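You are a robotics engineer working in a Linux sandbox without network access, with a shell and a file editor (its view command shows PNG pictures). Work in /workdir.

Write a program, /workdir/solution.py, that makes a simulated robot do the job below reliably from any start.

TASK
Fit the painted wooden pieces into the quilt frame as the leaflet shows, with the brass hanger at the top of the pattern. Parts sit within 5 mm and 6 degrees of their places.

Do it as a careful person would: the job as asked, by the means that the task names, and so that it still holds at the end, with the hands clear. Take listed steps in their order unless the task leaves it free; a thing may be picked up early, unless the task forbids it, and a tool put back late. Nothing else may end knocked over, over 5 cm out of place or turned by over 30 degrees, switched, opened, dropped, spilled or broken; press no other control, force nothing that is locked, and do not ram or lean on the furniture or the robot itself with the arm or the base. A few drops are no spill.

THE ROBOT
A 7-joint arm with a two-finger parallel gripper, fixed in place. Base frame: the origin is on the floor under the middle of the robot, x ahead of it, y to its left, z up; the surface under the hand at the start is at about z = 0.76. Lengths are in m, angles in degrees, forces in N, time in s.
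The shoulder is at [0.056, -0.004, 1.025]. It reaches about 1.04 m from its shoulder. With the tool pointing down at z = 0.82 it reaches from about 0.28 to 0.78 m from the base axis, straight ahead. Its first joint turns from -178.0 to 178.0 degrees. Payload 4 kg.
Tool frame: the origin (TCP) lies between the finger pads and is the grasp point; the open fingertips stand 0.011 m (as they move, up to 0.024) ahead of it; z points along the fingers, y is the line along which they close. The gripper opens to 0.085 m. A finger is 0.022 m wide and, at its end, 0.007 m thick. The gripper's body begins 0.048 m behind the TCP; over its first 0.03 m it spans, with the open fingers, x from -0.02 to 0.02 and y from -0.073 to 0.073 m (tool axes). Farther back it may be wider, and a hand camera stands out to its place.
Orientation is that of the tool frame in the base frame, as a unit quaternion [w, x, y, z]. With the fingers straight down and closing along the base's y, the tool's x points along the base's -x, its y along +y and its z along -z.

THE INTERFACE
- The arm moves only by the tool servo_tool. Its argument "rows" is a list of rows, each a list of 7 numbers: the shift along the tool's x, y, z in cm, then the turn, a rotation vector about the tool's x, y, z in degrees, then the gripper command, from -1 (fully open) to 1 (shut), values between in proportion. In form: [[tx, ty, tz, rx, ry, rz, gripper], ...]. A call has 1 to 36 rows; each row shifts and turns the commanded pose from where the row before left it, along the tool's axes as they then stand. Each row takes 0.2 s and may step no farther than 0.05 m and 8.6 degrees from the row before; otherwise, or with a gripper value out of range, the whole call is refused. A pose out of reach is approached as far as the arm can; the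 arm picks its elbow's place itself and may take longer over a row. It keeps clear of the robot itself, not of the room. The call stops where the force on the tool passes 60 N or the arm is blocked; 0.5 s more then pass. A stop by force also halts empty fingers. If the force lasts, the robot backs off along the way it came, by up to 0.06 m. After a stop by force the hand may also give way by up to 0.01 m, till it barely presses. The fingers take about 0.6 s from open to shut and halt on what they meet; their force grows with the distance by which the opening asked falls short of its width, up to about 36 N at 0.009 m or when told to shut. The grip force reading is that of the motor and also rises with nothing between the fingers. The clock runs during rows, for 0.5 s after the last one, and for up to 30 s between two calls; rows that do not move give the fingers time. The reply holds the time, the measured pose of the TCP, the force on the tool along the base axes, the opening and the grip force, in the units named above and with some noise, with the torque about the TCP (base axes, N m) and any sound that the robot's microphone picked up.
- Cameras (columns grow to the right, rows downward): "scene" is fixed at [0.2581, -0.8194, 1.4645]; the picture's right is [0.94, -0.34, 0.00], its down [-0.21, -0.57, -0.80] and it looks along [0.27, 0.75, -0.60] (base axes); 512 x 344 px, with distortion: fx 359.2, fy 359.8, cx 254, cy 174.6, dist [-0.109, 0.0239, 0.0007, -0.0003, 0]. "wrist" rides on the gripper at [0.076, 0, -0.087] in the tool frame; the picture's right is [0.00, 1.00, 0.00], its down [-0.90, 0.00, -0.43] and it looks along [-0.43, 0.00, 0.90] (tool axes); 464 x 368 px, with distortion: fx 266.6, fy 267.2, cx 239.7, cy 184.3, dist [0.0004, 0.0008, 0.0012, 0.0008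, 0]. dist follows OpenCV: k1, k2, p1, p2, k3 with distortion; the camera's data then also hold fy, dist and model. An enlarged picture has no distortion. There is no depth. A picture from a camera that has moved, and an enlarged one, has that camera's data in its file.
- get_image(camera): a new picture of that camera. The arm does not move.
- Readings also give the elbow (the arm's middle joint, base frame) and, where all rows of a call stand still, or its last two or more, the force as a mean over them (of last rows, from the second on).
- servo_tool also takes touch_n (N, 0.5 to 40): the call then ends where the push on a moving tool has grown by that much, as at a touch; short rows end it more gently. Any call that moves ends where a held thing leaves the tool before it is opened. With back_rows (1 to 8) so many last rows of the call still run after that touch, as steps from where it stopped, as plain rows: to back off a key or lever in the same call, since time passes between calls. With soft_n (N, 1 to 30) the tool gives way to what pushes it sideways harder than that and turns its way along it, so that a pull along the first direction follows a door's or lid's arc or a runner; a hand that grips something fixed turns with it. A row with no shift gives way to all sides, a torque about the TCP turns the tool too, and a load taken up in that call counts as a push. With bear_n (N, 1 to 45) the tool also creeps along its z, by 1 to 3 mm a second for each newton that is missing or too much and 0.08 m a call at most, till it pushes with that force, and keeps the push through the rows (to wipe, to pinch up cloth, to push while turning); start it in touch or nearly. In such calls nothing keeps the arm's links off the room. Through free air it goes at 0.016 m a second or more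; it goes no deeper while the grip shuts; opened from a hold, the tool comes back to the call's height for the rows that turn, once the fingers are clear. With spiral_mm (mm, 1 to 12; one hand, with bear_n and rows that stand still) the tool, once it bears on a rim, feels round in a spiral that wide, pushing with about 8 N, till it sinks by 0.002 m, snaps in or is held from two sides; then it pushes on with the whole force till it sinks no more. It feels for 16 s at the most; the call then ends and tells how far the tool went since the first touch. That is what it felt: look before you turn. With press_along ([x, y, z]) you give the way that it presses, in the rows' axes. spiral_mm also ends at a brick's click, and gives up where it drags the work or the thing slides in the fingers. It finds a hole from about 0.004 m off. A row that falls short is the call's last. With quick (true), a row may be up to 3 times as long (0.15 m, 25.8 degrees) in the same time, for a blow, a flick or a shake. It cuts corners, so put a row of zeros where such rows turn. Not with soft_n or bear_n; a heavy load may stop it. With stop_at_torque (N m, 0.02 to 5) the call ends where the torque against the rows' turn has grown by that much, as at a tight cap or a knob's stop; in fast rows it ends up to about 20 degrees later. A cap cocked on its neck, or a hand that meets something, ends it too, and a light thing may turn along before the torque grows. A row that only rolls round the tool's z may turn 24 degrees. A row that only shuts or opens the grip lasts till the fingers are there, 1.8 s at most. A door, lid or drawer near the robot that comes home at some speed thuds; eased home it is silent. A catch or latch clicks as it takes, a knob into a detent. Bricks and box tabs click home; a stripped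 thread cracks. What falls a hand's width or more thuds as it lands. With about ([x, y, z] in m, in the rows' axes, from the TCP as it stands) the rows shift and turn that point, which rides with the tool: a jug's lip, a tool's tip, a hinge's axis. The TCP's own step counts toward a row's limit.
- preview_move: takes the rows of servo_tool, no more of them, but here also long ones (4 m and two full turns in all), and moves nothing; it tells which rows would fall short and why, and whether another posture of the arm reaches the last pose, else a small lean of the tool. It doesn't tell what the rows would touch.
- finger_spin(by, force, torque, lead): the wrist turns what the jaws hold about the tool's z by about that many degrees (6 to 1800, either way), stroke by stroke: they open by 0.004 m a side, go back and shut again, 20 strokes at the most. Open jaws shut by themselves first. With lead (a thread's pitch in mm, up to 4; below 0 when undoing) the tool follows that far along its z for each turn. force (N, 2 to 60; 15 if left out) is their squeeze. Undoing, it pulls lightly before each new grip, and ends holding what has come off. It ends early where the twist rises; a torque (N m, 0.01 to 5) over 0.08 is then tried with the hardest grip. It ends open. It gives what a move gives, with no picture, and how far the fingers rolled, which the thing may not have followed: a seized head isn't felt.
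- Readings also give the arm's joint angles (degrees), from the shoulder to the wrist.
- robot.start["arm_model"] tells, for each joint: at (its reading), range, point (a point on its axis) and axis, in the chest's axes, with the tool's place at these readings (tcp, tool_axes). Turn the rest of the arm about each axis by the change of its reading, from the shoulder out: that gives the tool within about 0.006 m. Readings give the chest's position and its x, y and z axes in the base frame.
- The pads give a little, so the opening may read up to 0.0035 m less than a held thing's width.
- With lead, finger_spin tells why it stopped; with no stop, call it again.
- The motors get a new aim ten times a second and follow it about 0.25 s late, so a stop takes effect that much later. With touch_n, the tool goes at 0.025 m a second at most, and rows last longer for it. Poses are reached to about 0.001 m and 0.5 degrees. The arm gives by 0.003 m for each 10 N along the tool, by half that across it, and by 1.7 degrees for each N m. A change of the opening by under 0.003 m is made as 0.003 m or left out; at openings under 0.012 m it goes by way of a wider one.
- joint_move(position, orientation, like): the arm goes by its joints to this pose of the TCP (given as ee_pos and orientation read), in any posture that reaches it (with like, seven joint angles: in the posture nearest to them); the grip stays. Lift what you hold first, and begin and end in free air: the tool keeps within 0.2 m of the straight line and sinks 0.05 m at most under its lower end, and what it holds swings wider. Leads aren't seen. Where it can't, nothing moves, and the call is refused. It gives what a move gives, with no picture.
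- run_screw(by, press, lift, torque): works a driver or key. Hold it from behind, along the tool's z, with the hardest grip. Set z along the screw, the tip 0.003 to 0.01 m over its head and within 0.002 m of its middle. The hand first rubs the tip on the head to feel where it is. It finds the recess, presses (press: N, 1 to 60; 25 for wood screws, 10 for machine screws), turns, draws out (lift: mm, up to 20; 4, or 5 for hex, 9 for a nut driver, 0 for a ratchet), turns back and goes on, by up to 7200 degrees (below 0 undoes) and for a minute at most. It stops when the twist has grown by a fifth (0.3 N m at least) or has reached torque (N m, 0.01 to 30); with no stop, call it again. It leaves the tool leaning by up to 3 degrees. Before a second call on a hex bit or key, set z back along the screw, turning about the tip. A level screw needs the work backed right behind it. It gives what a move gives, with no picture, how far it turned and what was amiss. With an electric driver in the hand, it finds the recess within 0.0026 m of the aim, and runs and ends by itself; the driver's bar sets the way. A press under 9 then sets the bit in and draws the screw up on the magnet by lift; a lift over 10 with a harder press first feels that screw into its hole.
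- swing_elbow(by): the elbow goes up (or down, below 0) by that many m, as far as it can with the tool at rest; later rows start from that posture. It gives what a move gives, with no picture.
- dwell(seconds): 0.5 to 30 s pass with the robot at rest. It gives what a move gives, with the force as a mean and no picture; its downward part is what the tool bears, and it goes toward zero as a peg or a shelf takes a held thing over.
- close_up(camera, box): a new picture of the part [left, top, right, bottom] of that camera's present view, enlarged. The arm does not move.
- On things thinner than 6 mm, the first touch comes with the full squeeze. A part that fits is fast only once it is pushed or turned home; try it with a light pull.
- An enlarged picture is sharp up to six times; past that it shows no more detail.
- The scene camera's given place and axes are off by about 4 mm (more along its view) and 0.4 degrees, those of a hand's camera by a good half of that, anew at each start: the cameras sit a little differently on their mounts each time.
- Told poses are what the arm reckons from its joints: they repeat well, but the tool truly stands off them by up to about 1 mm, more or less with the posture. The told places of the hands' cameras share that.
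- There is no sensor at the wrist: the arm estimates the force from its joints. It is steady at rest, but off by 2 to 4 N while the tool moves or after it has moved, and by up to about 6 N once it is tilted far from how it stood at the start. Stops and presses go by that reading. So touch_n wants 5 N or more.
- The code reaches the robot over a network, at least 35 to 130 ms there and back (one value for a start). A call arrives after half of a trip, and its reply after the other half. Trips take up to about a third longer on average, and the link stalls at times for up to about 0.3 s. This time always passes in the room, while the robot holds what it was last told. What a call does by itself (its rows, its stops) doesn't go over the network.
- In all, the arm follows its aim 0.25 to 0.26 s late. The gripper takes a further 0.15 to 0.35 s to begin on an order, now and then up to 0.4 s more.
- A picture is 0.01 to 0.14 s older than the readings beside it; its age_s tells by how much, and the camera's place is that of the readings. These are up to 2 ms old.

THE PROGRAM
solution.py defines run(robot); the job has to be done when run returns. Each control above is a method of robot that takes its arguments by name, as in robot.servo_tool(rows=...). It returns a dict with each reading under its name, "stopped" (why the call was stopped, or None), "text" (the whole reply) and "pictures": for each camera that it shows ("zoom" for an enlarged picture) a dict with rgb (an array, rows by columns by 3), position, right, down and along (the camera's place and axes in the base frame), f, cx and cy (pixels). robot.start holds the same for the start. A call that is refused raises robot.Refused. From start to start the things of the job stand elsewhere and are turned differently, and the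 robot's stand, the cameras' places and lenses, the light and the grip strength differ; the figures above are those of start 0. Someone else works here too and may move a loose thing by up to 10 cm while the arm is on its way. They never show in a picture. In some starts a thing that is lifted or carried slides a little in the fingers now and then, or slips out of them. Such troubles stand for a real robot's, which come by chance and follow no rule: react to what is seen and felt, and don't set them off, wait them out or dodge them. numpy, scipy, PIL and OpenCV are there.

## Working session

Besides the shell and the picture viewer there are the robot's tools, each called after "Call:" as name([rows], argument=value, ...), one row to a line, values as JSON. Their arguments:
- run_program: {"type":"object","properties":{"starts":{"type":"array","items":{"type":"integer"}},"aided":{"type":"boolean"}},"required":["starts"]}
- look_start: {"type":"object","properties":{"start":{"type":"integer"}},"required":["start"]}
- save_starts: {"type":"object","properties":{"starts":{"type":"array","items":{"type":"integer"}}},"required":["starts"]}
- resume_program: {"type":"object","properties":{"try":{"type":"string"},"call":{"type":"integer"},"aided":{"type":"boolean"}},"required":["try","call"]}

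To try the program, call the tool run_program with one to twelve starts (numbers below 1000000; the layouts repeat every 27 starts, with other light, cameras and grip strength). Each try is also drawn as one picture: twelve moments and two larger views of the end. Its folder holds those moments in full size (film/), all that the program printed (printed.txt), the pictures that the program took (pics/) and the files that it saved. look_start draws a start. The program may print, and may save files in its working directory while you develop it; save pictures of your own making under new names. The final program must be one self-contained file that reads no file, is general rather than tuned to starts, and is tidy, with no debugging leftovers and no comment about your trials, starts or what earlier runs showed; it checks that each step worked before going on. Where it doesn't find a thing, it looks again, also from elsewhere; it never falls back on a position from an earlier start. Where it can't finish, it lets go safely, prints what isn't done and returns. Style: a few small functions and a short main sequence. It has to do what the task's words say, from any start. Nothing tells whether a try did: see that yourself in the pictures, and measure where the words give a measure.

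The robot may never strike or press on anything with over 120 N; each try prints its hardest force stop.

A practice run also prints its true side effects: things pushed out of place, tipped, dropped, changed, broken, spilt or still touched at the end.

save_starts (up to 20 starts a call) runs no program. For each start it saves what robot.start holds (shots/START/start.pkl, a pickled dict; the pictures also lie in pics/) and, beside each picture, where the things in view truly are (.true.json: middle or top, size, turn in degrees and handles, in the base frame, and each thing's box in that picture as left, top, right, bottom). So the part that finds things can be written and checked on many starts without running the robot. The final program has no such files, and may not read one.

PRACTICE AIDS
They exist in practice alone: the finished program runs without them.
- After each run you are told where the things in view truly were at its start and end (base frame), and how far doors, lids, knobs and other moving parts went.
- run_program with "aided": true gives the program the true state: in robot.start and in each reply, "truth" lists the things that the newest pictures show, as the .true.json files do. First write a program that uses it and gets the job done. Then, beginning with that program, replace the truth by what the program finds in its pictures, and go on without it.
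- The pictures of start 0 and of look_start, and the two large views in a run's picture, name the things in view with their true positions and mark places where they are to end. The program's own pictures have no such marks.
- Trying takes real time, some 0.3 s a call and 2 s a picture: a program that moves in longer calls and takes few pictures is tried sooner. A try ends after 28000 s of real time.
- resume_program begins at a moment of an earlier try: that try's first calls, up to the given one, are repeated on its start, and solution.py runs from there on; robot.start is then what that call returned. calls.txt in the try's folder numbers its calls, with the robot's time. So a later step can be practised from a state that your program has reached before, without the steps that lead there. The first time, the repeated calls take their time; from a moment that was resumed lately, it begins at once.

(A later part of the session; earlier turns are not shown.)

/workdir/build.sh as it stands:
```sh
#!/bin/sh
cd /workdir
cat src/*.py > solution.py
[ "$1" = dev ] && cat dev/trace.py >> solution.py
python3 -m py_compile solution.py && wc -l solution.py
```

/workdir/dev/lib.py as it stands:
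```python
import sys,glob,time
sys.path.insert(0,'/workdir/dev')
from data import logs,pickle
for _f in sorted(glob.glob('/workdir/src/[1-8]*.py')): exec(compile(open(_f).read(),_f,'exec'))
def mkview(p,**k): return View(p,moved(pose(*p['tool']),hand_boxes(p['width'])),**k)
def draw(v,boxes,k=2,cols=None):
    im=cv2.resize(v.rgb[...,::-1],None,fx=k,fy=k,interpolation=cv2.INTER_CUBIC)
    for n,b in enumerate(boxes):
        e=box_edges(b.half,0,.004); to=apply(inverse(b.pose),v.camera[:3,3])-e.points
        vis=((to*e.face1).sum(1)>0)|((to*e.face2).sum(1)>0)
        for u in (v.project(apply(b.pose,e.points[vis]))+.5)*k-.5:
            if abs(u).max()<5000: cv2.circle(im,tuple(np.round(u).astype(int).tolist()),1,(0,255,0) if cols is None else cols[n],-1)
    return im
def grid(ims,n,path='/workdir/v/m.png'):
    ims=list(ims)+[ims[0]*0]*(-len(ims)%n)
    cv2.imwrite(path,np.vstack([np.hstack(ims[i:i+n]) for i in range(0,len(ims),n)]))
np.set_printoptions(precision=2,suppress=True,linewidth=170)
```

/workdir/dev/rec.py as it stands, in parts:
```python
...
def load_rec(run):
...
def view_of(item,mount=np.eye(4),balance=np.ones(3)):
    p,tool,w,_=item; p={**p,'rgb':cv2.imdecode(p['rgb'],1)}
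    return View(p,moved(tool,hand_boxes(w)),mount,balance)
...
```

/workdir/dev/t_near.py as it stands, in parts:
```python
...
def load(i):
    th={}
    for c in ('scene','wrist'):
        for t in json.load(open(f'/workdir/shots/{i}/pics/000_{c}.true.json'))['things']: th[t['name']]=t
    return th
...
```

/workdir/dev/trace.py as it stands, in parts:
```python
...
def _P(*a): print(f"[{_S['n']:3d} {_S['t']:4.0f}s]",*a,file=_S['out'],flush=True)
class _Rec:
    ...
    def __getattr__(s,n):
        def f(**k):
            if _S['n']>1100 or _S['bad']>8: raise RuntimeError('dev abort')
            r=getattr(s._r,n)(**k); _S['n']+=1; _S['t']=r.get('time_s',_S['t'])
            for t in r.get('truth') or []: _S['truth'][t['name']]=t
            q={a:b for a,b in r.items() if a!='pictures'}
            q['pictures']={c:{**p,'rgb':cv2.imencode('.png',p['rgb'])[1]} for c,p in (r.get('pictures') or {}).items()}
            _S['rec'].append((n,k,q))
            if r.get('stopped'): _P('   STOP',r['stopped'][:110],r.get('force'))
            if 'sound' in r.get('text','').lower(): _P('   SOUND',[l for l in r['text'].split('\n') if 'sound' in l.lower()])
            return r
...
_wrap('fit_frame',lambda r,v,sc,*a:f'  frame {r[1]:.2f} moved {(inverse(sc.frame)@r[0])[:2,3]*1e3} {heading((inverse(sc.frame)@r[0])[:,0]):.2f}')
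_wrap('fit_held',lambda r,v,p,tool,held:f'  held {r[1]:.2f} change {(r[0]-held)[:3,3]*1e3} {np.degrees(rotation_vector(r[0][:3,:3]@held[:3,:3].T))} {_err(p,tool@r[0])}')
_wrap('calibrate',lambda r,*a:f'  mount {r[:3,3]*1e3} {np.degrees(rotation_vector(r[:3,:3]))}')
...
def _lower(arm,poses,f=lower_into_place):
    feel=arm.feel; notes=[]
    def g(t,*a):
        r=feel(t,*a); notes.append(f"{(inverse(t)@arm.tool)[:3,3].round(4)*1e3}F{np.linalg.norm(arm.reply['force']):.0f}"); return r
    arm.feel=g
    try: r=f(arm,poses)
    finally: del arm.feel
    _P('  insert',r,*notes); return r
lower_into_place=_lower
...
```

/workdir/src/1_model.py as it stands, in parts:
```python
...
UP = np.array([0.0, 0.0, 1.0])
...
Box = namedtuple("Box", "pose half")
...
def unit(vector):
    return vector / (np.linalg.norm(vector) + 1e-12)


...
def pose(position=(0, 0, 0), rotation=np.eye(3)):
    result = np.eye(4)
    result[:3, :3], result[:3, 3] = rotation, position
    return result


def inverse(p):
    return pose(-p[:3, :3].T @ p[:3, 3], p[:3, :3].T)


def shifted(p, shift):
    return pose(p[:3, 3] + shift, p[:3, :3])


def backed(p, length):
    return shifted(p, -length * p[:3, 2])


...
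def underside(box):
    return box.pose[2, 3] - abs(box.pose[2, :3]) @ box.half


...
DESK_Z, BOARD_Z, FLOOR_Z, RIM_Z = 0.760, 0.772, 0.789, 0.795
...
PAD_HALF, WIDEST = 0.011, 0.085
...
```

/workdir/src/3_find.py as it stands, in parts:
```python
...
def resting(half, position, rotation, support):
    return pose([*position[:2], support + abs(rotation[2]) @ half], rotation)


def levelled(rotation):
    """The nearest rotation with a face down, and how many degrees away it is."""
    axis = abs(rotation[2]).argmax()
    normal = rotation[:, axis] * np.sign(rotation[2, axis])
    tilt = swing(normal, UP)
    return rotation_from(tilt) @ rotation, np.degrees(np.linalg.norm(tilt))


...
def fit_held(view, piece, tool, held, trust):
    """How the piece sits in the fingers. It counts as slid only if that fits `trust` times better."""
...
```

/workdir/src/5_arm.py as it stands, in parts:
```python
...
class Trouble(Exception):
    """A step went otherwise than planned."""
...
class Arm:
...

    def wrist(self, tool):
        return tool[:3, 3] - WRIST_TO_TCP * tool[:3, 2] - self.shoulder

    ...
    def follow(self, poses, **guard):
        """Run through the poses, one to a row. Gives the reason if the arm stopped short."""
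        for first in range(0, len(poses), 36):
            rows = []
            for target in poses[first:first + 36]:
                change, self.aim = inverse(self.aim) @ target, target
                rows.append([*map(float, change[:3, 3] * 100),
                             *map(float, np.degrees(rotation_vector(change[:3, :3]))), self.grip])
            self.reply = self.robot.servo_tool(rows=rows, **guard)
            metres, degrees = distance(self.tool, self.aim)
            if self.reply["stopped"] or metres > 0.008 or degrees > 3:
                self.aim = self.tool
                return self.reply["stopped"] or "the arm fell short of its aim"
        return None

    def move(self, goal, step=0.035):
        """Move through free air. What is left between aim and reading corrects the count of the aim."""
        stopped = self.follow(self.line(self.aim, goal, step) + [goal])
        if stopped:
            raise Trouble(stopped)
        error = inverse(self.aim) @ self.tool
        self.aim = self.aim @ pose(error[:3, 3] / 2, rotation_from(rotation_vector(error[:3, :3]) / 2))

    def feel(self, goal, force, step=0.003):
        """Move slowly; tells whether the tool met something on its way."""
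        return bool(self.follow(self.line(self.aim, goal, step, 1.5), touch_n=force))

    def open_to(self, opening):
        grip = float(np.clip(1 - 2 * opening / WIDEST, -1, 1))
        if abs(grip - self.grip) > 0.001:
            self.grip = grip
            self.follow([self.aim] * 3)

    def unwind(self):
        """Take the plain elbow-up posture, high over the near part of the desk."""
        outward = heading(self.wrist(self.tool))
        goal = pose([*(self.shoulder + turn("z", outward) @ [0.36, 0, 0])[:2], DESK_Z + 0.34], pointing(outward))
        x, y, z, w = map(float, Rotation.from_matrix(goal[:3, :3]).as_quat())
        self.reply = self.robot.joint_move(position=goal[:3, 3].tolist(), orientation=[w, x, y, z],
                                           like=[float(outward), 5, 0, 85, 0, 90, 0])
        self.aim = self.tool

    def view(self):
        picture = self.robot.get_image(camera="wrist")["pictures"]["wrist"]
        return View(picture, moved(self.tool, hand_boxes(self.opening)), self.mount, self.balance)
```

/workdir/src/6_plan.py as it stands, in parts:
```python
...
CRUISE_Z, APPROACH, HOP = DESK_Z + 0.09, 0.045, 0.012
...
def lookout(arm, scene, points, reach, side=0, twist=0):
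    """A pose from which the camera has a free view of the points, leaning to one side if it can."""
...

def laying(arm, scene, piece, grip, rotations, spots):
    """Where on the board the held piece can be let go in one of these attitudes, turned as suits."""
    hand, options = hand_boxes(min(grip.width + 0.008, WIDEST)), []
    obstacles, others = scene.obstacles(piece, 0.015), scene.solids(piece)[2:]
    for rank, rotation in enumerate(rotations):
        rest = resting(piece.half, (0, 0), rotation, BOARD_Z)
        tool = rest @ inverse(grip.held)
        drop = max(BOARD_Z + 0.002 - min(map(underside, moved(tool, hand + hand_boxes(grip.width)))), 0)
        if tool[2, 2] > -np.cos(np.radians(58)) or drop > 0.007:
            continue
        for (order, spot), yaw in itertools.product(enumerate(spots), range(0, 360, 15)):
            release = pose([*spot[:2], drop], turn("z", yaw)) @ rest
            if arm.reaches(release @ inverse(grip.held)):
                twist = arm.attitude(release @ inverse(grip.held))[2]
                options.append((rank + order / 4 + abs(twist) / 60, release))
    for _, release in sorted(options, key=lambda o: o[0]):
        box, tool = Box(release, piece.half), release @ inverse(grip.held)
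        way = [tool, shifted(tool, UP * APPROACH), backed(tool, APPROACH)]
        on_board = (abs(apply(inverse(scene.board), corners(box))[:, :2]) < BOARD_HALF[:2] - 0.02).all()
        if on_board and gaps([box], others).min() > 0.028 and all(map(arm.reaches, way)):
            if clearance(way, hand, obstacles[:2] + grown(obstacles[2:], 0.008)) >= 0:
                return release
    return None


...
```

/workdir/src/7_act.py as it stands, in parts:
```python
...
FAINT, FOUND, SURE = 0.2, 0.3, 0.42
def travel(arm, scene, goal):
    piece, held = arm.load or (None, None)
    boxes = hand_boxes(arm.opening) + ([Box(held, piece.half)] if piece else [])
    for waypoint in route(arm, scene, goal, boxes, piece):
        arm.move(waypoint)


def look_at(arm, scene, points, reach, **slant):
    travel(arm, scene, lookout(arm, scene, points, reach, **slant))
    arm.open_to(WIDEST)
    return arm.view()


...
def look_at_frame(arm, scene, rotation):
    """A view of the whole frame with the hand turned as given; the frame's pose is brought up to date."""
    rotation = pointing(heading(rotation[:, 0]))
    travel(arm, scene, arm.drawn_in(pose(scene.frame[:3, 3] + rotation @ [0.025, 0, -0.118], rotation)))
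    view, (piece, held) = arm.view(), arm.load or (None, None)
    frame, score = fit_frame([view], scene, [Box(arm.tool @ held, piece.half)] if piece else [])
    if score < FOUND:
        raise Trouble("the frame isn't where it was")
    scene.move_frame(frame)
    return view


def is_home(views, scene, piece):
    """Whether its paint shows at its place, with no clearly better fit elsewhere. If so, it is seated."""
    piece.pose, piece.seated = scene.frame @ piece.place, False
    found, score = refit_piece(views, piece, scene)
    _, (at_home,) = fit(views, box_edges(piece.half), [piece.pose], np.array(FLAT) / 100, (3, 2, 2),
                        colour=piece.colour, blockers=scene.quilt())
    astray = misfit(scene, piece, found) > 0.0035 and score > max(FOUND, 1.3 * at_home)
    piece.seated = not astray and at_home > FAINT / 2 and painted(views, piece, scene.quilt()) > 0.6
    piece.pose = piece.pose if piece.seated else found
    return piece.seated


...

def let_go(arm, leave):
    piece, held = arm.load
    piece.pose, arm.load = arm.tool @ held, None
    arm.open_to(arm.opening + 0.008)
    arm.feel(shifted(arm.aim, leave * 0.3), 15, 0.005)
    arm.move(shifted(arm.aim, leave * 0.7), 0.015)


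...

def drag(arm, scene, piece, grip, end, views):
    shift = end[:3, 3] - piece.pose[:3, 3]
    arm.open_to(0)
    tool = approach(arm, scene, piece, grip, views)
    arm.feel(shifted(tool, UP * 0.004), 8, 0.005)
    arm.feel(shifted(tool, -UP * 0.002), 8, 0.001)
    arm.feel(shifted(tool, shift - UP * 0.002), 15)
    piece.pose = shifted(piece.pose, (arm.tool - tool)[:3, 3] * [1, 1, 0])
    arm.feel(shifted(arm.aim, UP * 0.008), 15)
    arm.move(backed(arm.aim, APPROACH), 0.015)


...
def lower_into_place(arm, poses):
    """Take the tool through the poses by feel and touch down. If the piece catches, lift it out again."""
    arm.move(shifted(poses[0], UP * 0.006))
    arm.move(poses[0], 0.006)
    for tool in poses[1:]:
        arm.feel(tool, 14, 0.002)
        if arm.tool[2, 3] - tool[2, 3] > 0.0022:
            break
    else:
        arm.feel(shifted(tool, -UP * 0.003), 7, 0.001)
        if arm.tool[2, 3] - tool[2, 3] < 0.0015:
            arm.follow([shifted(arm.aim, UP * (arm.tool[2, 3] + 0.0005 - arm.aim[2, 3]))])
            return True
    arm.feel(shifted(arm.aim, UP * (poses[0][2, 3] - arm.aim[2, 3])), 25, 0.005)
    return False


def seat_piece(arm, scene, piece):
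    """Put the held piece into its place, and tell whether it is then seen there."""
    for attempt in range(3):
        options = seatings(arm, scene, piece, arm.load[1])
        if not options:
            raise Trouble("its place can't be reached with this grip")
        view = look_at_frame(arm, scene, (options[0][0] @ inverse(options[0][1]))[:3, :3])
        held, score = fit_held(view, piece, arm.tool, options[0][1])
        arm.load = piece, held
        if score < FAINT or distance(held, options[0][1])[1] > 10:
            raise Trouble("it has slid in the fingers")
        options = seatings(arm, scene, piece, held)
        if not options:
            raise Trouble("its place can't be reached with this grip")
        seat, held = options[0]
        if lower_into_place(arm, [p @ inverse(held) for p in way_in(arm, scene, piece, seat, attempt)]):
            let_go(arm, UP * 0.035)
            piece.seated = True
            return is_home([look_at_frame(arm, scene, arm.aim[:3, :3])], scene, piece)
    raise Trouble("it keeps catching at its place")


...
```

View /workdir/v/m.png

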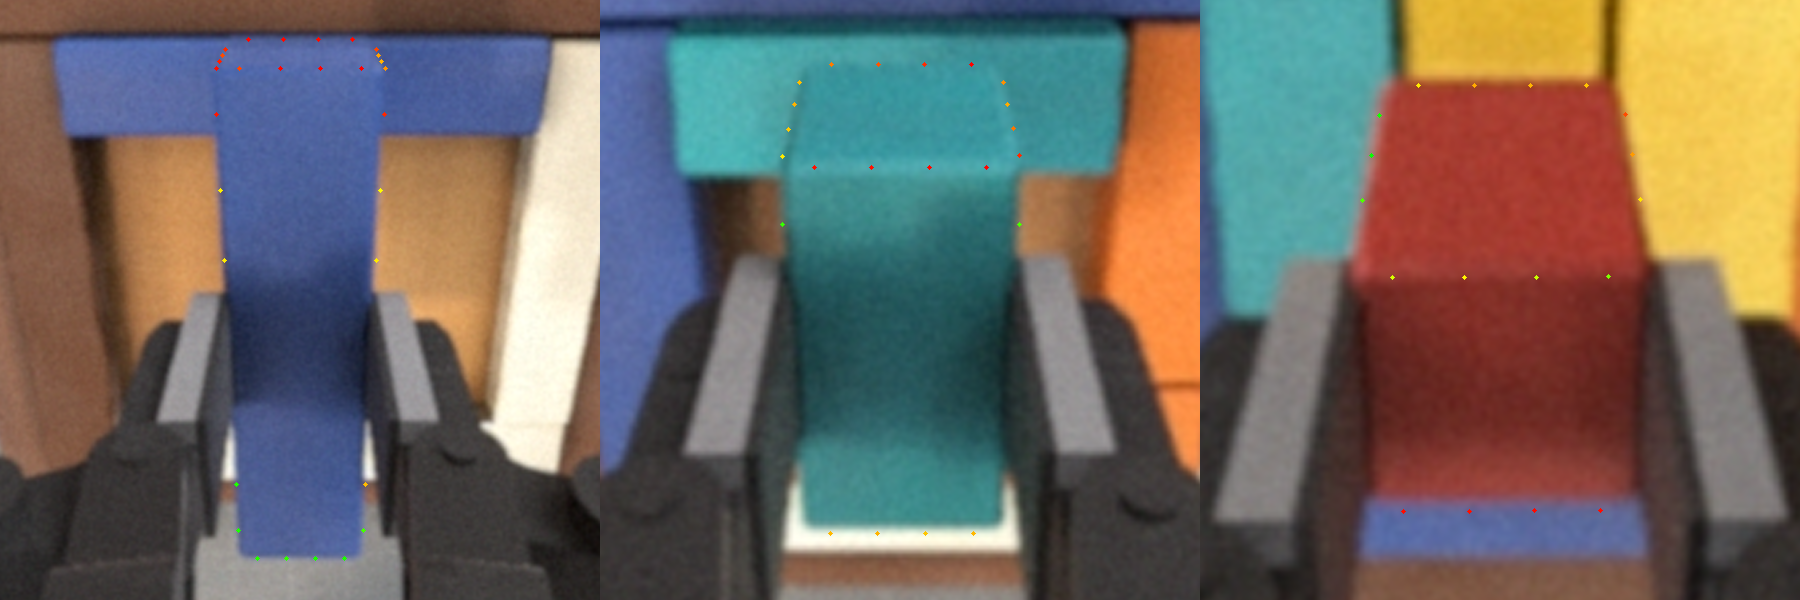

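```bash
cd /workdir && python3 - <<'E'
p='src/7_act.py'; s=open(p).read()
s=s.replace("rotation @ [0.025, 0, -0.118]","rotation @ [0.04, 0, -0.118]")
s=s.replace("held, score = fit_held(view, piece, arm.tool, options[0][1])","held, score = fit_held(view, piece, arm.tool, options[0][1], 1.1 if attempt else 1.5)")
s=s.replace("score > max(FOUND, 1.3 * at_home)","score > max(SURE, 1.4 * at_home)")
s=s.replace('''    travel(arm, scene, lookout(arm, scene, points, reach, **slant))
    arm.open_to(WIDEST)
''','''    travel(arm, scene, lookout(arm, scene, points, reach, **slant))
    arm.raise_elbow()
    arm.open_to(WIDEST)
''')
old=s[s.index('def let_go('):s.index('def drag(')]
new='''def let_go(arm, *ways):
    """Open the fingers a little and leave by these shifts, the first one by feel."""
    piece, held = arm.load
    piece.pose, arm.load = arm.tool @ held, None
    arm.open_to(arm.opening + 0.007)
    arm.feel(shifted(arm.aim, ways[0]), 15, 0.004)
    for way in ways[1:]:
        arm.move(shifted(arm.aim, way), 0.015)


def lay_down(arm, scene, grip, end):
    piece, tool = arm.load[0], end @ inverse(grip.held)
    travel(arm, scene, shifted(tool, UP * APPROACH))
    arm.move(shifted(tool, UP * 0.015), 0.015)
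    arm.feel(shifted(tool, UP * (BOARD_Z - 0.001 - underside(Box(end, piece.half)))), 7, 0.002)
    arm.ease_off()
    let_go(arm, *way_out(tool))
    piece.pose = resting(piece.half, piece.pose[:3, 3], levelled(piece.pose[:3, :3])[0], BOARD_Z)


'''
s=s.replace(old,new)
s=s.replace('''            arm.follow([shifted(arm.aim, UP * (arm.tool[2, 3] + 0.0005 - arm.aim[2, 3]))])
''','''            arm.ease_off()
''')
s=s.replace("let_go(arm, UP * 0.035)","let_go(arm, UP * 0.012, UP * 0.025)")
open(p,'w').write(s)

p='src/6_plan.py'; s=open(p).read()
s=s.replace('''def laying(''','''def way_out(tool):
    """Shifts by which the hand leaves a piece. With one finger over the other it first draws
    away level, so that the upper finger tips the piece onto its foot."""
    back = -tool[:3, 2]
    first = 0.018 * unit(back * [1, 1, 0]) + UP * 0.003 if abs(tool[2, 1]) > 0.4 else 0.012 * back
    return first, 0.03 * back


def laying(''')
s=s.replace("way = [tool, shifted(tool, UP * APPROACH), backed(tool, APPROACH)]\n        on_board","way = [tool, shifted(tool, UP * APPROACH), *(shifted(tool, s) for s in np.cumsum(way_out(tool), 0))]\n        on_board")
open(p,'w').write(s)

p='src/5_arm.py'; s=open(p).read()
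s=s.replace('''    def open_to(''','''    def ease_off(self):
        """Stop pressing down."""
        self.follow([shifted(self.aim, UP * (self.tool[2, 3] + 0.0005 - self.aim[2, 3]))])

    def raise_elbow(self):
        if abs(self.reply["joint angles"][2]) > 22:
            self.reply = self.call("swing_elbow", by=0.1)

    def open_to(''')
s=s.replace('''    def wrist(self, tool):''','''    def call(self, control, **arguments):
        try:
            return getattr(self.robot, control)(**arguments)
        except self.robot.Refused as refusal:
            self.aim = self.tool
            raise Trouble(str(refusal)) from refusal

    def wrist(self, tool):''')
s=s.replace("self.reply = self.robot.servo_tool(rows=rows, **guard)",'self.reply = self.call("servo_tool", rows=rows, **guard)')
s=s.replace('''        self.reply = self.robot.joint_move(position=goal[:3, 3].tolist(), orientation=[w, x, y, z],
                                           like=[float(outward), 5, 0, 85, 0, 90, 0])''','''        self.reply = self.call("joint_move", position=goal[:3, 3].tolist(), orientation=[w, x, y, z],
                               like=[float(outward), 5, 0, 85, 0, 90, 0])''')
s=s.replace('picture = self.robot.get_image(camera="wrist")','picture = self.call("get_image", camera="wrist")')
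open(p,'w').write(s)
p='dev/trace.py'; s=open(p).read()
s=s.replace("lambda r,v,p,tool,held:","lambda r,v,p,tool,held,tr:")
s=s.replace("r['stopped'][:110]","r['stopped'][:75]")
s=s.replace("            if 'sound' in","            if n=='swing_elbow': _P('   elbow',r['joint angles'],r['ee_pos'])\n            if 'sound' in")
s=s.replace('''f"{(inverse(t)@arm.tool)[:3,3].round(4)*1e3}F{np.linalg.norm(arm.reply['force']):.0f}"''','''",".join(f"{x:.1f}" for x in (inverse(t)@arm.tool)[:3,3]*1e3)''')
s=s.replace("_P('  insert',r,*notes)","_P('  insert',r,*(notes if not r else notes[-2:]))")
open(p,'w').write(s)
E
./build.sh dev; cat dev/t_why.py; (nohup sh -c 'for i in $(seq 0 26); do timeout 600 python3 dev/t_plan.py $i; done' > /tmp/plan.txt 2>&1 &)
```

```text
1517 solution.py
from t_plan import *
i=int(sys.argv[1]); arm,sc=make(i); p=sc.pieces[int(sys.argv[2])]
for q in sc.pieces[:int(sys.argv[2])]: q.pose=sc.frame@q.place; q.seated=True
top=abs(p.pose[2,:3]).argmax()
depths=np.arange(min(2*p.half[top]-.0025,.022),.005,-.002)
res=[]
for g in grips(arm,p,sc.obstacles(p,-.02),depths,[0]+[w*a for a in (8,16,25,35,45,55,62) for w in(1,-1)],(0,6,-6,12,-12,18,-18),(0,15,-15,30,-30),(0,.3,-.3)):
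    way=[g.tool,shifted(g.tool,UP*HOP),backed(g.tool,APPROACH/2),backed(g.tool,APPROACH)]
    G=gaps([b for t in way for b in moved(t,hand_boxes(g.opening))],sc.fixtures()); k=np.unravel_index(G.argmin(),G.shape)
    res.append((G.min(),divmod(k[0],14),k[1],g))
res.sort(key=lambda r:-r[0]); print(len(res))
for c,h,f,g in res[:8]: print(round(c*1e3,1),np.array(h),f,tell(arm,p,Plan(g,None)),(sc.board[:3,:3].T@g.tool[:3,2]),g.held[:3,3]*1e3)
```

Call:
run_program(starts=[1,8], aided=true)

```text
start 1: the program ran to its end; ended at 415 s after 265 calls; force stops 0; side effects: none; picture: runs/016_start1/film.png
truly, at the start (base frame, m): red center block middle [0.524, -0.209, 0.792], turned 142.0 degrees; short yellow strip middle [0.728, 0.491, 0.787], turned 0.0 degrees; long yellow strip middle [0.667, -0.228, 0.783], turned -142.0 degrees; short teal strip middle [0.452, 0.452, 0.782], turned 37.0 degrees; long teal strip middle [0.762, -0.187, 0.787], turned 64.0 degrees; short orange strip middle [0.434, -0.017, 0.77], turned -61.0 degrees; long orange strip middle [0.574, -0.016, 0.782], turned -90.0 degrees; short blue strip middle [0.439, -0.11, 0.778], turned -159.0 degrees; long blue strip middle [0.69, -0.027, 0.782], turned -90.0 degrees; short cream strip middle [0.632, -0.084, 0.779], turned -90.0 degrees; long cream strip middle [0.663, 0.542, 0.779], turned 0.0 degrees; short brown strip middle [0.744, -0.037, 0.779], turned -90.0 degrees; long brown strip middle [0.588, 0.491, 0.779], turned 0.0 degrees
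truly, at the end (base frame, m): red center block middle [0.524, -0.209, 0.792], turned 142.0 degrees; short yellow strip middle [0.728, 0.491, 0.787], turned 0.0 degrees; long yellow strip middle [0.667, -0.229, 0.783], turned -143.0 degrees; short teal strip middle [0.452, 0.452, 0.782], turned 37.0 degrees; long teal strip middle [0.762, -0.187, 0.787], turned 64.0 degrees; short orange strip middle [0.434, -0.017, 0.77], turned -61.0 degrees; long orange strip middle [0.574, -0.016, 0.782], turned -90.0 degrees; short blue strip middle [0.439, -0.11, 0.778], turned -159.0 degrees; long blue strip middle [0.623, 0.142, 0.782], turned 16.0 degrees; short cream strip middle [0.632, -0.084, 0.779], turned -90.0 degrees; long cream strip middle [0.663, 0.542, 0.779], turned 0.0 degrees; short brown strip middle [0.683, 0.081, 0.779], turned 45.0 degrees; long brown strip middle [0.614, 0.419, 0.796], turned 0.0 degrees; quilt frame middle [0.631, 0.341, 0.783], turned -90.0 degrees; grey project board middle [0.622, 0.171, 0.766], turned -90.0 degrees; leaflet middle [0.902, 0.3, 0.893], turned -91.0 degrees
truly, parts that move: coin tube rack slides from 0 (shut) to 40 (open) mm: -0 at the start, -0 to -0 on the way, 0 at the end; coin sorter crank turns from 0 (shut) to 360 (open) degrees: -0 at the start, -0 to -0 on the way, -0 at the end

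start 8: the program ran to its end; ended at 502 s after 339 calls; force stops 0; side effects: none; picture: runs/016_start8/film.png
truly, at the start (base frame, m): red center block middle [0.432, -0.294, 0.792], turned -108.0 degrees; short yellow strip middle [0.757, 0.361, 0.787], turned -6.0 degrees; long yellow strip middle [0.633, -0.227, 0.787], turned -86.0 degrees; short teal strip middle [0.461, 0.391, 0.775], turned -172.0 degrees; long teal strip middle [0.538, -0.254, 0.787], turned -96.0 degrees; short orange strip middle [0.441, -0.106, 0.78], turned -39.0 degrees; long orange strip middle [0.551, -0.127, 0.782], turned -96.0 degrees; short blue strip middle [0.482, -0.235, 0.782], turned -96.0 degrees; long blue strip middle [0.634, -0.115, 0.782], turned -80.0 degrees; short cream strip middle [0.642, -0.348, 0.773], turned -7.0 degrees; long cream strip middle [0.697, 0.419, 0.779], turned -6.0 degrees; short brown strip middle [0.718, -0.166, 0.779], turned -96.0 degrees; long brown strip middle [0.617, 0.376, 0.779], turned -6.0 degrees; quilt frame middle [0.645, 0.222, 0.783], turned -96.0 degrees
truly, at the end (base frame, m): red center block middle [0.432, -0.294, 0.792], turned -108.0 degrees; short yellow strip middle [0.757, 0.361, 0.787], turned -6.0 degrees; short teal strip middle [0.461, 0.391, 0.775], turned -172.0 degrees; long teal strip middle [0.538, -0.253, 0.787], turned -96.0 degrees; short orange strip middle [0.441, -0.106, 0.78], turned -39.0 degrees; long orange strip middle [0.551, -0.127, 0.782], turned -96.0 degrees; short blue strip middle [0.482, -0.235, 0.782], turned -96.0 degrees; short cream strip middle [0.618, 0.054, 0.779], turned 9.0 degrees; long cream strip middle [0.632, 0.145, 0.796], turned -6.0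 degrees; short brown strip middle [0.548, 0.22, 0.796], turned 84.0 degrees; long brown strip middle [0.635, 0.302, 0.796], turned -6.0 degrees; quilt frame middle [0.644, 0.222, 0.783], turned -96.0 degrees; grey project board middle [0.618, 0.054, 0.766], turned -96.0 degrees; leaflet middle [0.911, 0.15, 0.893], turned -98.0 degrees
truly, parts that move: coin tube rack slides from 0 (shut) to 40 (open) mm: -0 at the start, -0 to -0 on the way, 0 at the end; coin sorter crank turns from 0 (shut) to 360 (open) degrees: -0 at the start, -0 to -0 on the way, -0 at the end
```

```bash
cd /workdir; cat > dev/sum.sh <<'E'
#!/bin/sh
# the unusual lines of a run's log
for d in "$@"; do for f in /workdir/runs/$d*/out.txt; do echo "== $f"
awk '/BAD|False|>>>|CRASH|STOP|SOUND|Error|File|search|lay|drag|none|balance/ && !/unassigned.bad: \[\]/ && !(/refit .* x1 /) {print;next} /refit .* x2 0\.[0-4]/||/held 0\.[0-3]/||/frame 0\.[0-4]/||/at_home 0\.0/ {print}' $f | cut -c1-${W:-175} | head -${N:-45}; done; done
E
chmod +x dev/sum.sh; dev/sum.sh 016
```

```text
== /workdir/runs/016_start1/out.txt
[ 20   30s]   balance [0.973, 1.004, 1.023] 
[ 62   98s] PLAN short brown strip: lay w26 lean12 mis12 tw-86 -> lean0 left0 
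[ 68  109s]    STOP stopped in row 6: the force on the tool changed by as much as was asked; th [0.3, 0.3, 0.5]
[ 68  109s] >>> short brown strip: the fingers met something on the way down
[ 75  120s] PLAN short brown strip: lay w26 lean12 mis12 tw-86 -> lean0 left0 
[ 81  131s]    STOP stopped in row 7: the force on the tool changed by as much as was asked; th [-0.8, 1.0, 0.3]
[ 81  131s] >>> short brown strip: the fingers met something on the way down
[100  155s]   balance [0.973, 1.004, 1.023] 
[112  188s] PLAN short brown strip: none 
[112  188s] PLAN short brown strip: lay w26 lean12 mis12 tw-86 -> lean0 left0 
[116  195s] PLAN long blue strip: lay w26 lean0 mis0 tw-81 -> lean0 left0 
[139  231s] PLAN short brown strip: lay w26 lean12 mis12 tw-86 -> lean0 left0 
[174  286s]   frame 0.38 moved [ 0.3 24.3] -0.03 
[178  291s]   insert False 0.4,1.1,-3.1 0.3,0.1,0.4
[181  294s]   frame 0.30 moved [0.1 6.1] 0.05 
[185  300s]   insert False 0.1,0.6,-3.1 -0.3,-0.5,0.1
[188  302s]   frame 0.29 moved [0.2 2.5] 0.38 
[188  302s] >>> short brown strip: the frame isn't where it was
[217  346s]   insert False 0.2,1.0,-3.1 -0.0,0.8,-0.2
[224  354s]   insert False 0.3,0.8,-2.5 -0.5,-0.3,0.0
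[231  362s]   insert False 0.2,-0.4,-3.1 -0.1,-0.2,-0.1
[231  362s] >>> short brown strip: it keeps catching at its place
[258  401s]   balance [0.974, 1.004, 1.021] 
[258  401s]   frame 0.22 moved [ 0.1 -9. ] -0.08 
[265  415s] CRASH Traceback (most recent call last):
  File "solution.py", line 1515, in run
  File "solution.py", line 1431, in run
  File "solution.py", line 1413, in put_in
  File "solution.py", line 1394, in advance
  File "solution.py", line 1204, in locate
  File "solution.py", line 1183, in look_closely
  File "solution.py", line 1113, in look_at
  File "solution.py", line 1109, in travel
  File "solution.py", line 832, in move
  File "solution.py", line 823, in follow
  File "solution.py", line 771, in call
  File "solution.py", line 1448, in f
    if _S['n']>1100 or _S['bad']>8: raise RuntimeError('dev abort')
RuntimeError: dev abort
== /workdir/runs/016_start8/out.txt
[ 18   30s]   balance [0.985, 1.01, 1.005] 
[ 61  102s] PLAN short brown strip: lay w26 lean14 mis12 tw-76 -> lean8 left0 
[ 74  126s]    STOP stopped in row 8: the force on the tool changed by as much as was asked; th [-0.6, 2.2, 1.2]
[115  177s]   refit short cream strip x2 0.41 err[ 68.  764.6   6. ] yaw1.0 tilt 0.0/38 BAD misfit 99.0 
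[146  218s] PLAN short cream strip: lay w26 lean28 mis12 tw34 -> lean16 left0 
[159  239s]    STOP stopped in row 8: the force on the tool changed by as much as was asked; th [-2.1, -0.4, 2.0]
[180  269s]   frame 0.36 moved [0.4 5.1] 0.07 
[186  276s]   insert False 0.1,0.3,-1.1 -0.3,0.5,-0.4 -1.1,1.5,-4.1 0.3,0.1,-1.2
[189  279s]   frame 0.28 moved [ 0.  15.9] 0.01 
[189  279s] >>> short cream strip: the frame isn't where it was
[215  315s]   frame 0.29 moved [ 0.1 20.1] -0.03 
[215  315s] >>> short cream strip: the frame isn't where it was
[241  350s]   balance [0.987, 1.011, 1.002] 
[263  396s]   frame 0.32 moved [ 0.7 24. ] 0.09 
[269  403s]   insert False 0.2,-0.0,0.1 -0.1,0.7,0.2 -0.0,0.7,-4.6 -0.3,0.9,-1.3
[276  412s]   insert False -0.1,0.4,-2.5 0.0,-0.0,0.3
[279  414s]   frame 0.22 moved [ 0.2 23.5] -0.00 
[279  414s] >>> short cream strip: the frame isn't where it was
[304  449s]   frame 0.25 moved [0.  3.7] -0.07 
[304  449s] >>> short cream strip: the frame isn't where it was
[331  486s]   balance [0.987, 1.011, 1.002] 
[331  486s]   frame 0.24 moved [-0.7 -8.3] -0.23 
[339  502s] CRASH Traceback (most recent call last):
  File "solution.py", line 1515, in run
  File "solution.py", line 1431, in run
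  File "solution.py", line 1413, in put_in
  File "solution.py", line 1394, in advance
  File "solution.py", line 1204, in locate
  File "solution.py", line 1183, in look_closely
  File "solution.py", line 1113, in look_at
  File "solution.py", line 1109, in travel
  File "solution.py", line 832, in move
  File "solution.py", line 823, in follow
  File "solution.py", line 771, in call
  File "solution.py", line 1448, in f
    if _S['n']>1100 or _S['bad']>8: raise RuntimeError('dev abort')
RuntimeError: dev abort
```

```bash
cd /workdir && cat > /tmp/a.py <<'E'
import sys; sys.path.insert(0,'/workdir/dev')
from rec import *
ims=[]
for run,I in (('016_start1',(67,174)),('016_start8',(180,215))):
    start,rec,P=load_rec(run)
    for i in I:
        i=max(k for k in P if k<=i); ims.append(cv2.resize(view_of(P[i]).rgb[...,::-1],None,fx=1,fy=1,interpolation=cv2.INTER_CUBIC))
grid(ims,4)
E
python3 /tmp/a.py; grep -E "frame|approach" runs/016_start1/out.txt | head -9;  grep frame runs/016_start8/out.txt | head -9; cat /tmp/plan.txt | cut -c1-110 | grep -v "short brown strip w26 lean1[24] mis12"
```

```text
[ 27   44s]   frame 0.82 moved [-0.1 -0.9] 0.11 
[ 36   67s]   approach corr [-0.  -0.1 -0. ] err[ 0.4 -0.4 -0. ] yaw0.1 tilt 0.0/0 j [47, 66, 7, 34, -2, 76, -44] 
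[ 42   75s]   frame 0.85 moved [-0.8 -1. ] -0.06 
[ 57   91s]   frame 0.84 moved [0.1 0.6] 0.08 
[ 67  107s]   approach corr [-0.   0.3  0. ] err[-0.6 -0.3 -0. ] yaw-0.0 tilt 0.0/0 j [6, 53, 21, 67, -22, 52, -73] 
[ 80  129s]   approach corr [0.4 0.3 0. ] err[-0.  -0.1 -0. ] yaw0.1 tilt 0.0/0 j [6, 53, 20, 66, -22, 52, -73] 
[100  155s]   frame 0.72 moved [0.3 0.6] -0.16 
[108  171s]   frame 0.79 moved [-0.  -0.4] 0.14 
[121  204s]   approach corr [-0.2 -0.3  0. ] err[-0.5 -0.5  0.5] yaw0.6 tilt 0.0/0 j [0, 57, 20, 54, -18, 71, -71] 
[ 26   45s]   frame 0.79 moved [0.7 0.1] 0.02 
[ 41   78s]   frame 0.77 moved [ 0.3 -0.5] -0.01 
[ 56   95s]   frame 0.78 moved [-0.2 -0. ] 0.04 
[ 95  153s]   frame 0.66 moved [0.4 1.7] -0.10 
[110  170s]   frame 0.74 moved [-0.  -1.9] 0.17 
[126  193s]   frame 0.79 moved [-0.4  0.4] -0.11 
[141  210s]   frame 0.79 moved [0.1 0.2] -0.05 
[180  269s]   frame 0.36 moved [0.4 5.1] 0.07 
[189  279s]   frame 0.28 moved [ 0.  15.9] 0.01 
0 short blue strip w21 lean0 mis0 tw-61 -> lean55 left35/35 drop3 0.2s
0 red center block w26 lean45 mis30 tw-47 -> lean45 left0/0 drop0 1.8s
1 long cream strip w26 lean25 mis0 tw-50 -> lean25 left0/0 drop0 0.3s
1 short blue strip w26 lean0 mis0 tw37 -> lean8 left0/0 drop0 0.3s
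1 long teal strip w78 lean25 mis0 tw-14 -> lean25 left0/0 drop0 0.3s
1 short teal strip w26 lean0 mis0 tw-12 -> lean16 left0/0 drop0 0.5s
1 long yellow strip w26 lean5 mis0 tw61 -> lean16 left0/0 drop0 0.5s
1 short yellow strip w26 lean25 mis0 tw-43 -> lean25 left0/0 drop0 0.5s
2 short brown strip w0 lean15 mis0 tw90 1.3s
    drag [-13.82  26.63   0.  ]
2 short brown strip w0 lean15 mis0 tw90 1.7s
    drag [ -0.07 -15.     0.  ]
2 short brown strip w0 lean15 mis0 tw90 1.7s
    drag [ 0.42 14.99  0.  ]
2 short brown strip w0 lean15 mis0 tw90 1.8s
    drag [ -0.07 -15.     0.  ]
2 long cream strip w26 lean16 mis0 tw-47 -> lean16 left0/0 drop0 0.3s
2 long yellow strip w52 lean16 mis0 tw-74 -> lean54 left20/20 drop0 0.6s
2 short yellow strip w26 lean45 mis16 tw59 -> lean45 left0/0 drop0 1.4s
3 long teal strip w78 lean25 mis0 tw-48 -> lean45 left20/20 drop0 0.3s
3 long yellow strip w26 lean10 mis6 tw-60 -> lean8 left0/0 drop0 0.5s
3 short yellow strip w26 lean37 mis19 tw-46 -> lean45 left10/10 drop0 13.4s
4 long yellow strip w26 lean24 mis6 tw-56 -> lean0 left0/0 drop0 0.5s
4 short yellow strip w26 lean16 mis0 tw-38 -> lean16 left0/0 drop0 0.5s
5 long brown strip w26 lean12 mis12 tw-27 -> lean0 left0/0 drop0 0.3s
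5 short blue strip w26 lean0 mis0 tw-8 -> lean8 left0/0 drop0 0.3s
5 short yellow strip w26 lean25 mis0 tw-34 -> lean25 left0/0 drop0 0.5s
5 red center block NO PLAN 8.8 [ 201.36 -379.2     0.85] 2.14811611157354e-19
6 short teal strip w52 lean20 mis0 tw-11 -> lean0 left0/0 drop0 0.5s
6 short yellow strip w31 lean45 mis30 tw-66 -> lean45 left0/90 drop0 6.7s
6 short yellow strip w26 lean16 mis0 tw-36 -> lean54 left20/20 drop-0 0.5s
6 red center block w26 lean25 mis0 tw55 -> lean45 left20/20 drop0 0.5s
7 long brown strip w26 lean0 mis0 tw-40 -> lean0 left0/0 drop0 0.3s
7 long cream strip w26 lean10 mis6 tw-57 -> lean8 left0/0 drop0 0.3s
7 long yellow strip w52 lean16 mis0 tw-56 -> lean54 left20/20 drop0 0.6s
8 short cream strip w26 lean30 mis12 tw34 -> lean16 left0/0 drop0 0.3s
8 short orange strip w26 lean0 mis0 tw-23 -> lean16 left0/0 drop0 0.3s
8 short yellow strip w26 lean16 mis0 tw-37 -> lean16 left0/0 drop0 0.5s
9 short cream strip w14 lean16 mis0 tw29 -> lean52 left39/40 drop0 1.0s
9 short teal strip w26 lean19 mis0 tw55 -> lean0 left0/0 drop0 0.5s
9 short yellow strip w26 lean28 mis32 tw47 -> lean45 left20/20 drop0 1.9s
10 long cream strip w26 lean45 mis18 tw-61 -> lean45 left0/0 drop0 0.4s
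10 short orange strip w26 lean6 mis0 tw67 -> lean8 left0/0 drop0 0.3s
10 short yellow strip w26 lean25 mis0 tw-37 -> lean25 left0/0 drop0 0.5s
11 long cream strip w26 lean25 mis0 tw-48 -> lean25 left0/0 drop0 0.3s
11 short orange strip w21 lean0 mis0 tw-79 -> lean50 left39/40 drop6 0.3s
11 short teal strip w52 lean16 mis0 tw80 -> lean54 left20/20 drop0 0.7s
11 long yellow strip w26 lean32 mis18 tw15 -> lean55 left0/0 drop0 1.5s
11 short yellow strip w26 lean25 mis0 tw-42 -> lean25 left0/0 drop0 0.5s
12 short orange strip w26 lean3 mis0 tw59 -> lean8 left0/0 drop0 0.3s
12 short yellow strip w26 lean16 mis0 tw-18 -> lean16 left0/0 drop0 0.5s
13 short brown strip w26 lean28 mis12 tw-63 -> lean25 left0/0 drop0 1.2s
13 long teal strip w78 lean16 mis0 tw53 -> lean54 left20/20 drop0 0.5s
13 short teal strip w26 lean14 mis0 tw-70 -> lean0 left0/0 drop0 0.5s
13 short yellow strip w26 lean35 mis30 tw38 -> lean45 left10/10 drop0 1.0s
13 red center block w40 lean46 mis32 tw-59 -> lean45 left0/90 drop0 15.2s
13 red center block w26 lean16 mis0 tw34 -> lean54 left20/20 drop0 0.6s
14 long yellow strip w52 lean25 mis0 tw-33 -> lean45 left20/20 drop0 1.2s
14 red center block w26 lean16 mis0 tw29 -> lean16 left0/0 drop0 0.5s
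15 long cream strip w26 lean27 mis0 tw-39 -> lean16 left0/0 drop0 0.3s
15 short cream strip w26 lean0 mis0 tw-82 -> lean0 left0/0 drop0 0.3s
15 short blue strip w26 lean0 mis0 tw-18 -> lean8 left0/0 drop0 0.3s
15 short orange strip w26 lean6 mis0 tw-10 -> lean8 left0/0 drop0 0.3s
15 short yellow strip w26 lean25 mis30 tw-36 -> lean45 left20/20 drop0 0.9s
16 red center block w26 lean16 mis0 tw8 -> lean16 left0/0 drop0 0.6s
17 short orange strip w26 lean23 mis0 tw-28 -> lean8 left0/0 drop0 0.3s
17 short yellow strip w26 lean26 mis6 tw-47 -> lean45 left20/20 drop0 0.7s
17 red center block w26 lean28 mis32 tw-35 -> lean55 left10/10 drop6 7.0s
18 short blue strip w26 lean1 mis0 tw0 -> lean8 left0/0 drop0 0.3s
18 long teal strip w78 lean16 mis0 tw-56 -> lean54 left20/20 drop0 0.5s
18 red center block w26 lean45 mis30 tw-43 -> lean45 left0/0 drop0 1.7s
19 red center block w26 lean25 mis15 tw55 -> lean45 left20/20 drop0 0.7s
20 long cream strip w26 lean8 mis0 tw-45 -> lean8 left0/0 drop0 0.3s
20 red center block NO PLAN 10.9 [ 190.59 -403.15    0.85] 2.1481161115735393e-19
21 short brown strip w26 lean6 mis6 tw-73 -> lean0 left0/0 drop0 0.4s
21 long teal strip w78 lean16 mis0 tw-47 -> lean54 left20/20 drop0 0.5s
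22 short brown strip w0 lean15 mis0 tw-44 1.8s
    drag [-1.61 14.91  0.  ]
22 short brown strip w0 lean15 mis0 tw-44 1.9s
    drag [ 1.98 14.87  0.  ]
22 short brown strip w0 lean15 mis0 tw-44 2.0s
    drag [ -1.64 -14.91   0.  ]
22 short brown strip w0 lean15 mis0 tw-44 1.8s
    drag [-1.93 14.87  0.  ]
22 short blue strip w26 lean1 mis0 tw-30 -> lean16 left0/0 drop0 0.3s
22 short teal strip w52 lean16 mis0 tw-62 -> lean54 left20/20 drop-0 0.7s
22 short yellow strip w26 lean35 mis31 tw-53 -> lean45 left10/10 drop0 1.4s
23 short orange strip w26 lean1 mis0 tw6 -> lean8 left0/0 drop0 0.3s
23 long teal strip w78 lean16 mis0 tw35 -> lean54 left20/20 drop0 0.5s
23 long yellow strip w52 lean24 mis0 tw15 -> lean16 left0/0 drop0 0.5s
23 red center block NO PLAN 10.0 [ 197.42 -360.63    0.85] 2.1481161115735398e-19
24 long cream strip w26 lean16 mis0 tw-41 -> lean16 left0/0 drop0 0.3s
24 short blue strip w26 lean0 mis0 tw-65 -> lean0 left0/0 drop0 0.4s
24 long teal strip w78 lean16 mis0 tw-74 -> lean54 left20/20 drop0 0.5s
24 short yellow strip w26 lean16 mis15 tw-18 -> lean16 left0/0 drop0 0.6s
25 long brown strip w26 lean10 mis6 tw-40 -> lean8 left0/0 drop0 0.5s
25 short brown strip w26 lean6 mis6 tw-84 -> lean0 left0/0 drop-0 0.3s
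25 short orange strip w26 lean2 mis0 tw-19 -> lean8 left0/0 drop0 0.3s
25 short yellow strip w26 lean25 mis15 tw-28 -> lean25 left0/0 drop0 0.7s
26 long cream strip w26 lean25 mis18 tw-52 -> lean25 left0/0 drop0 0.4s
26 short orange strip w26 lean2 mis0 tw39 -> lean8 left0/0 drop0 0.3s
26 long yellow strip w26 lean16 mis0 tw40 -> lean16 left0/0 drop0 0.6s
26 short yellow strip w26 lean25 mis0 tw-34 -> lean45 left20/20 drop0 1.1s
```

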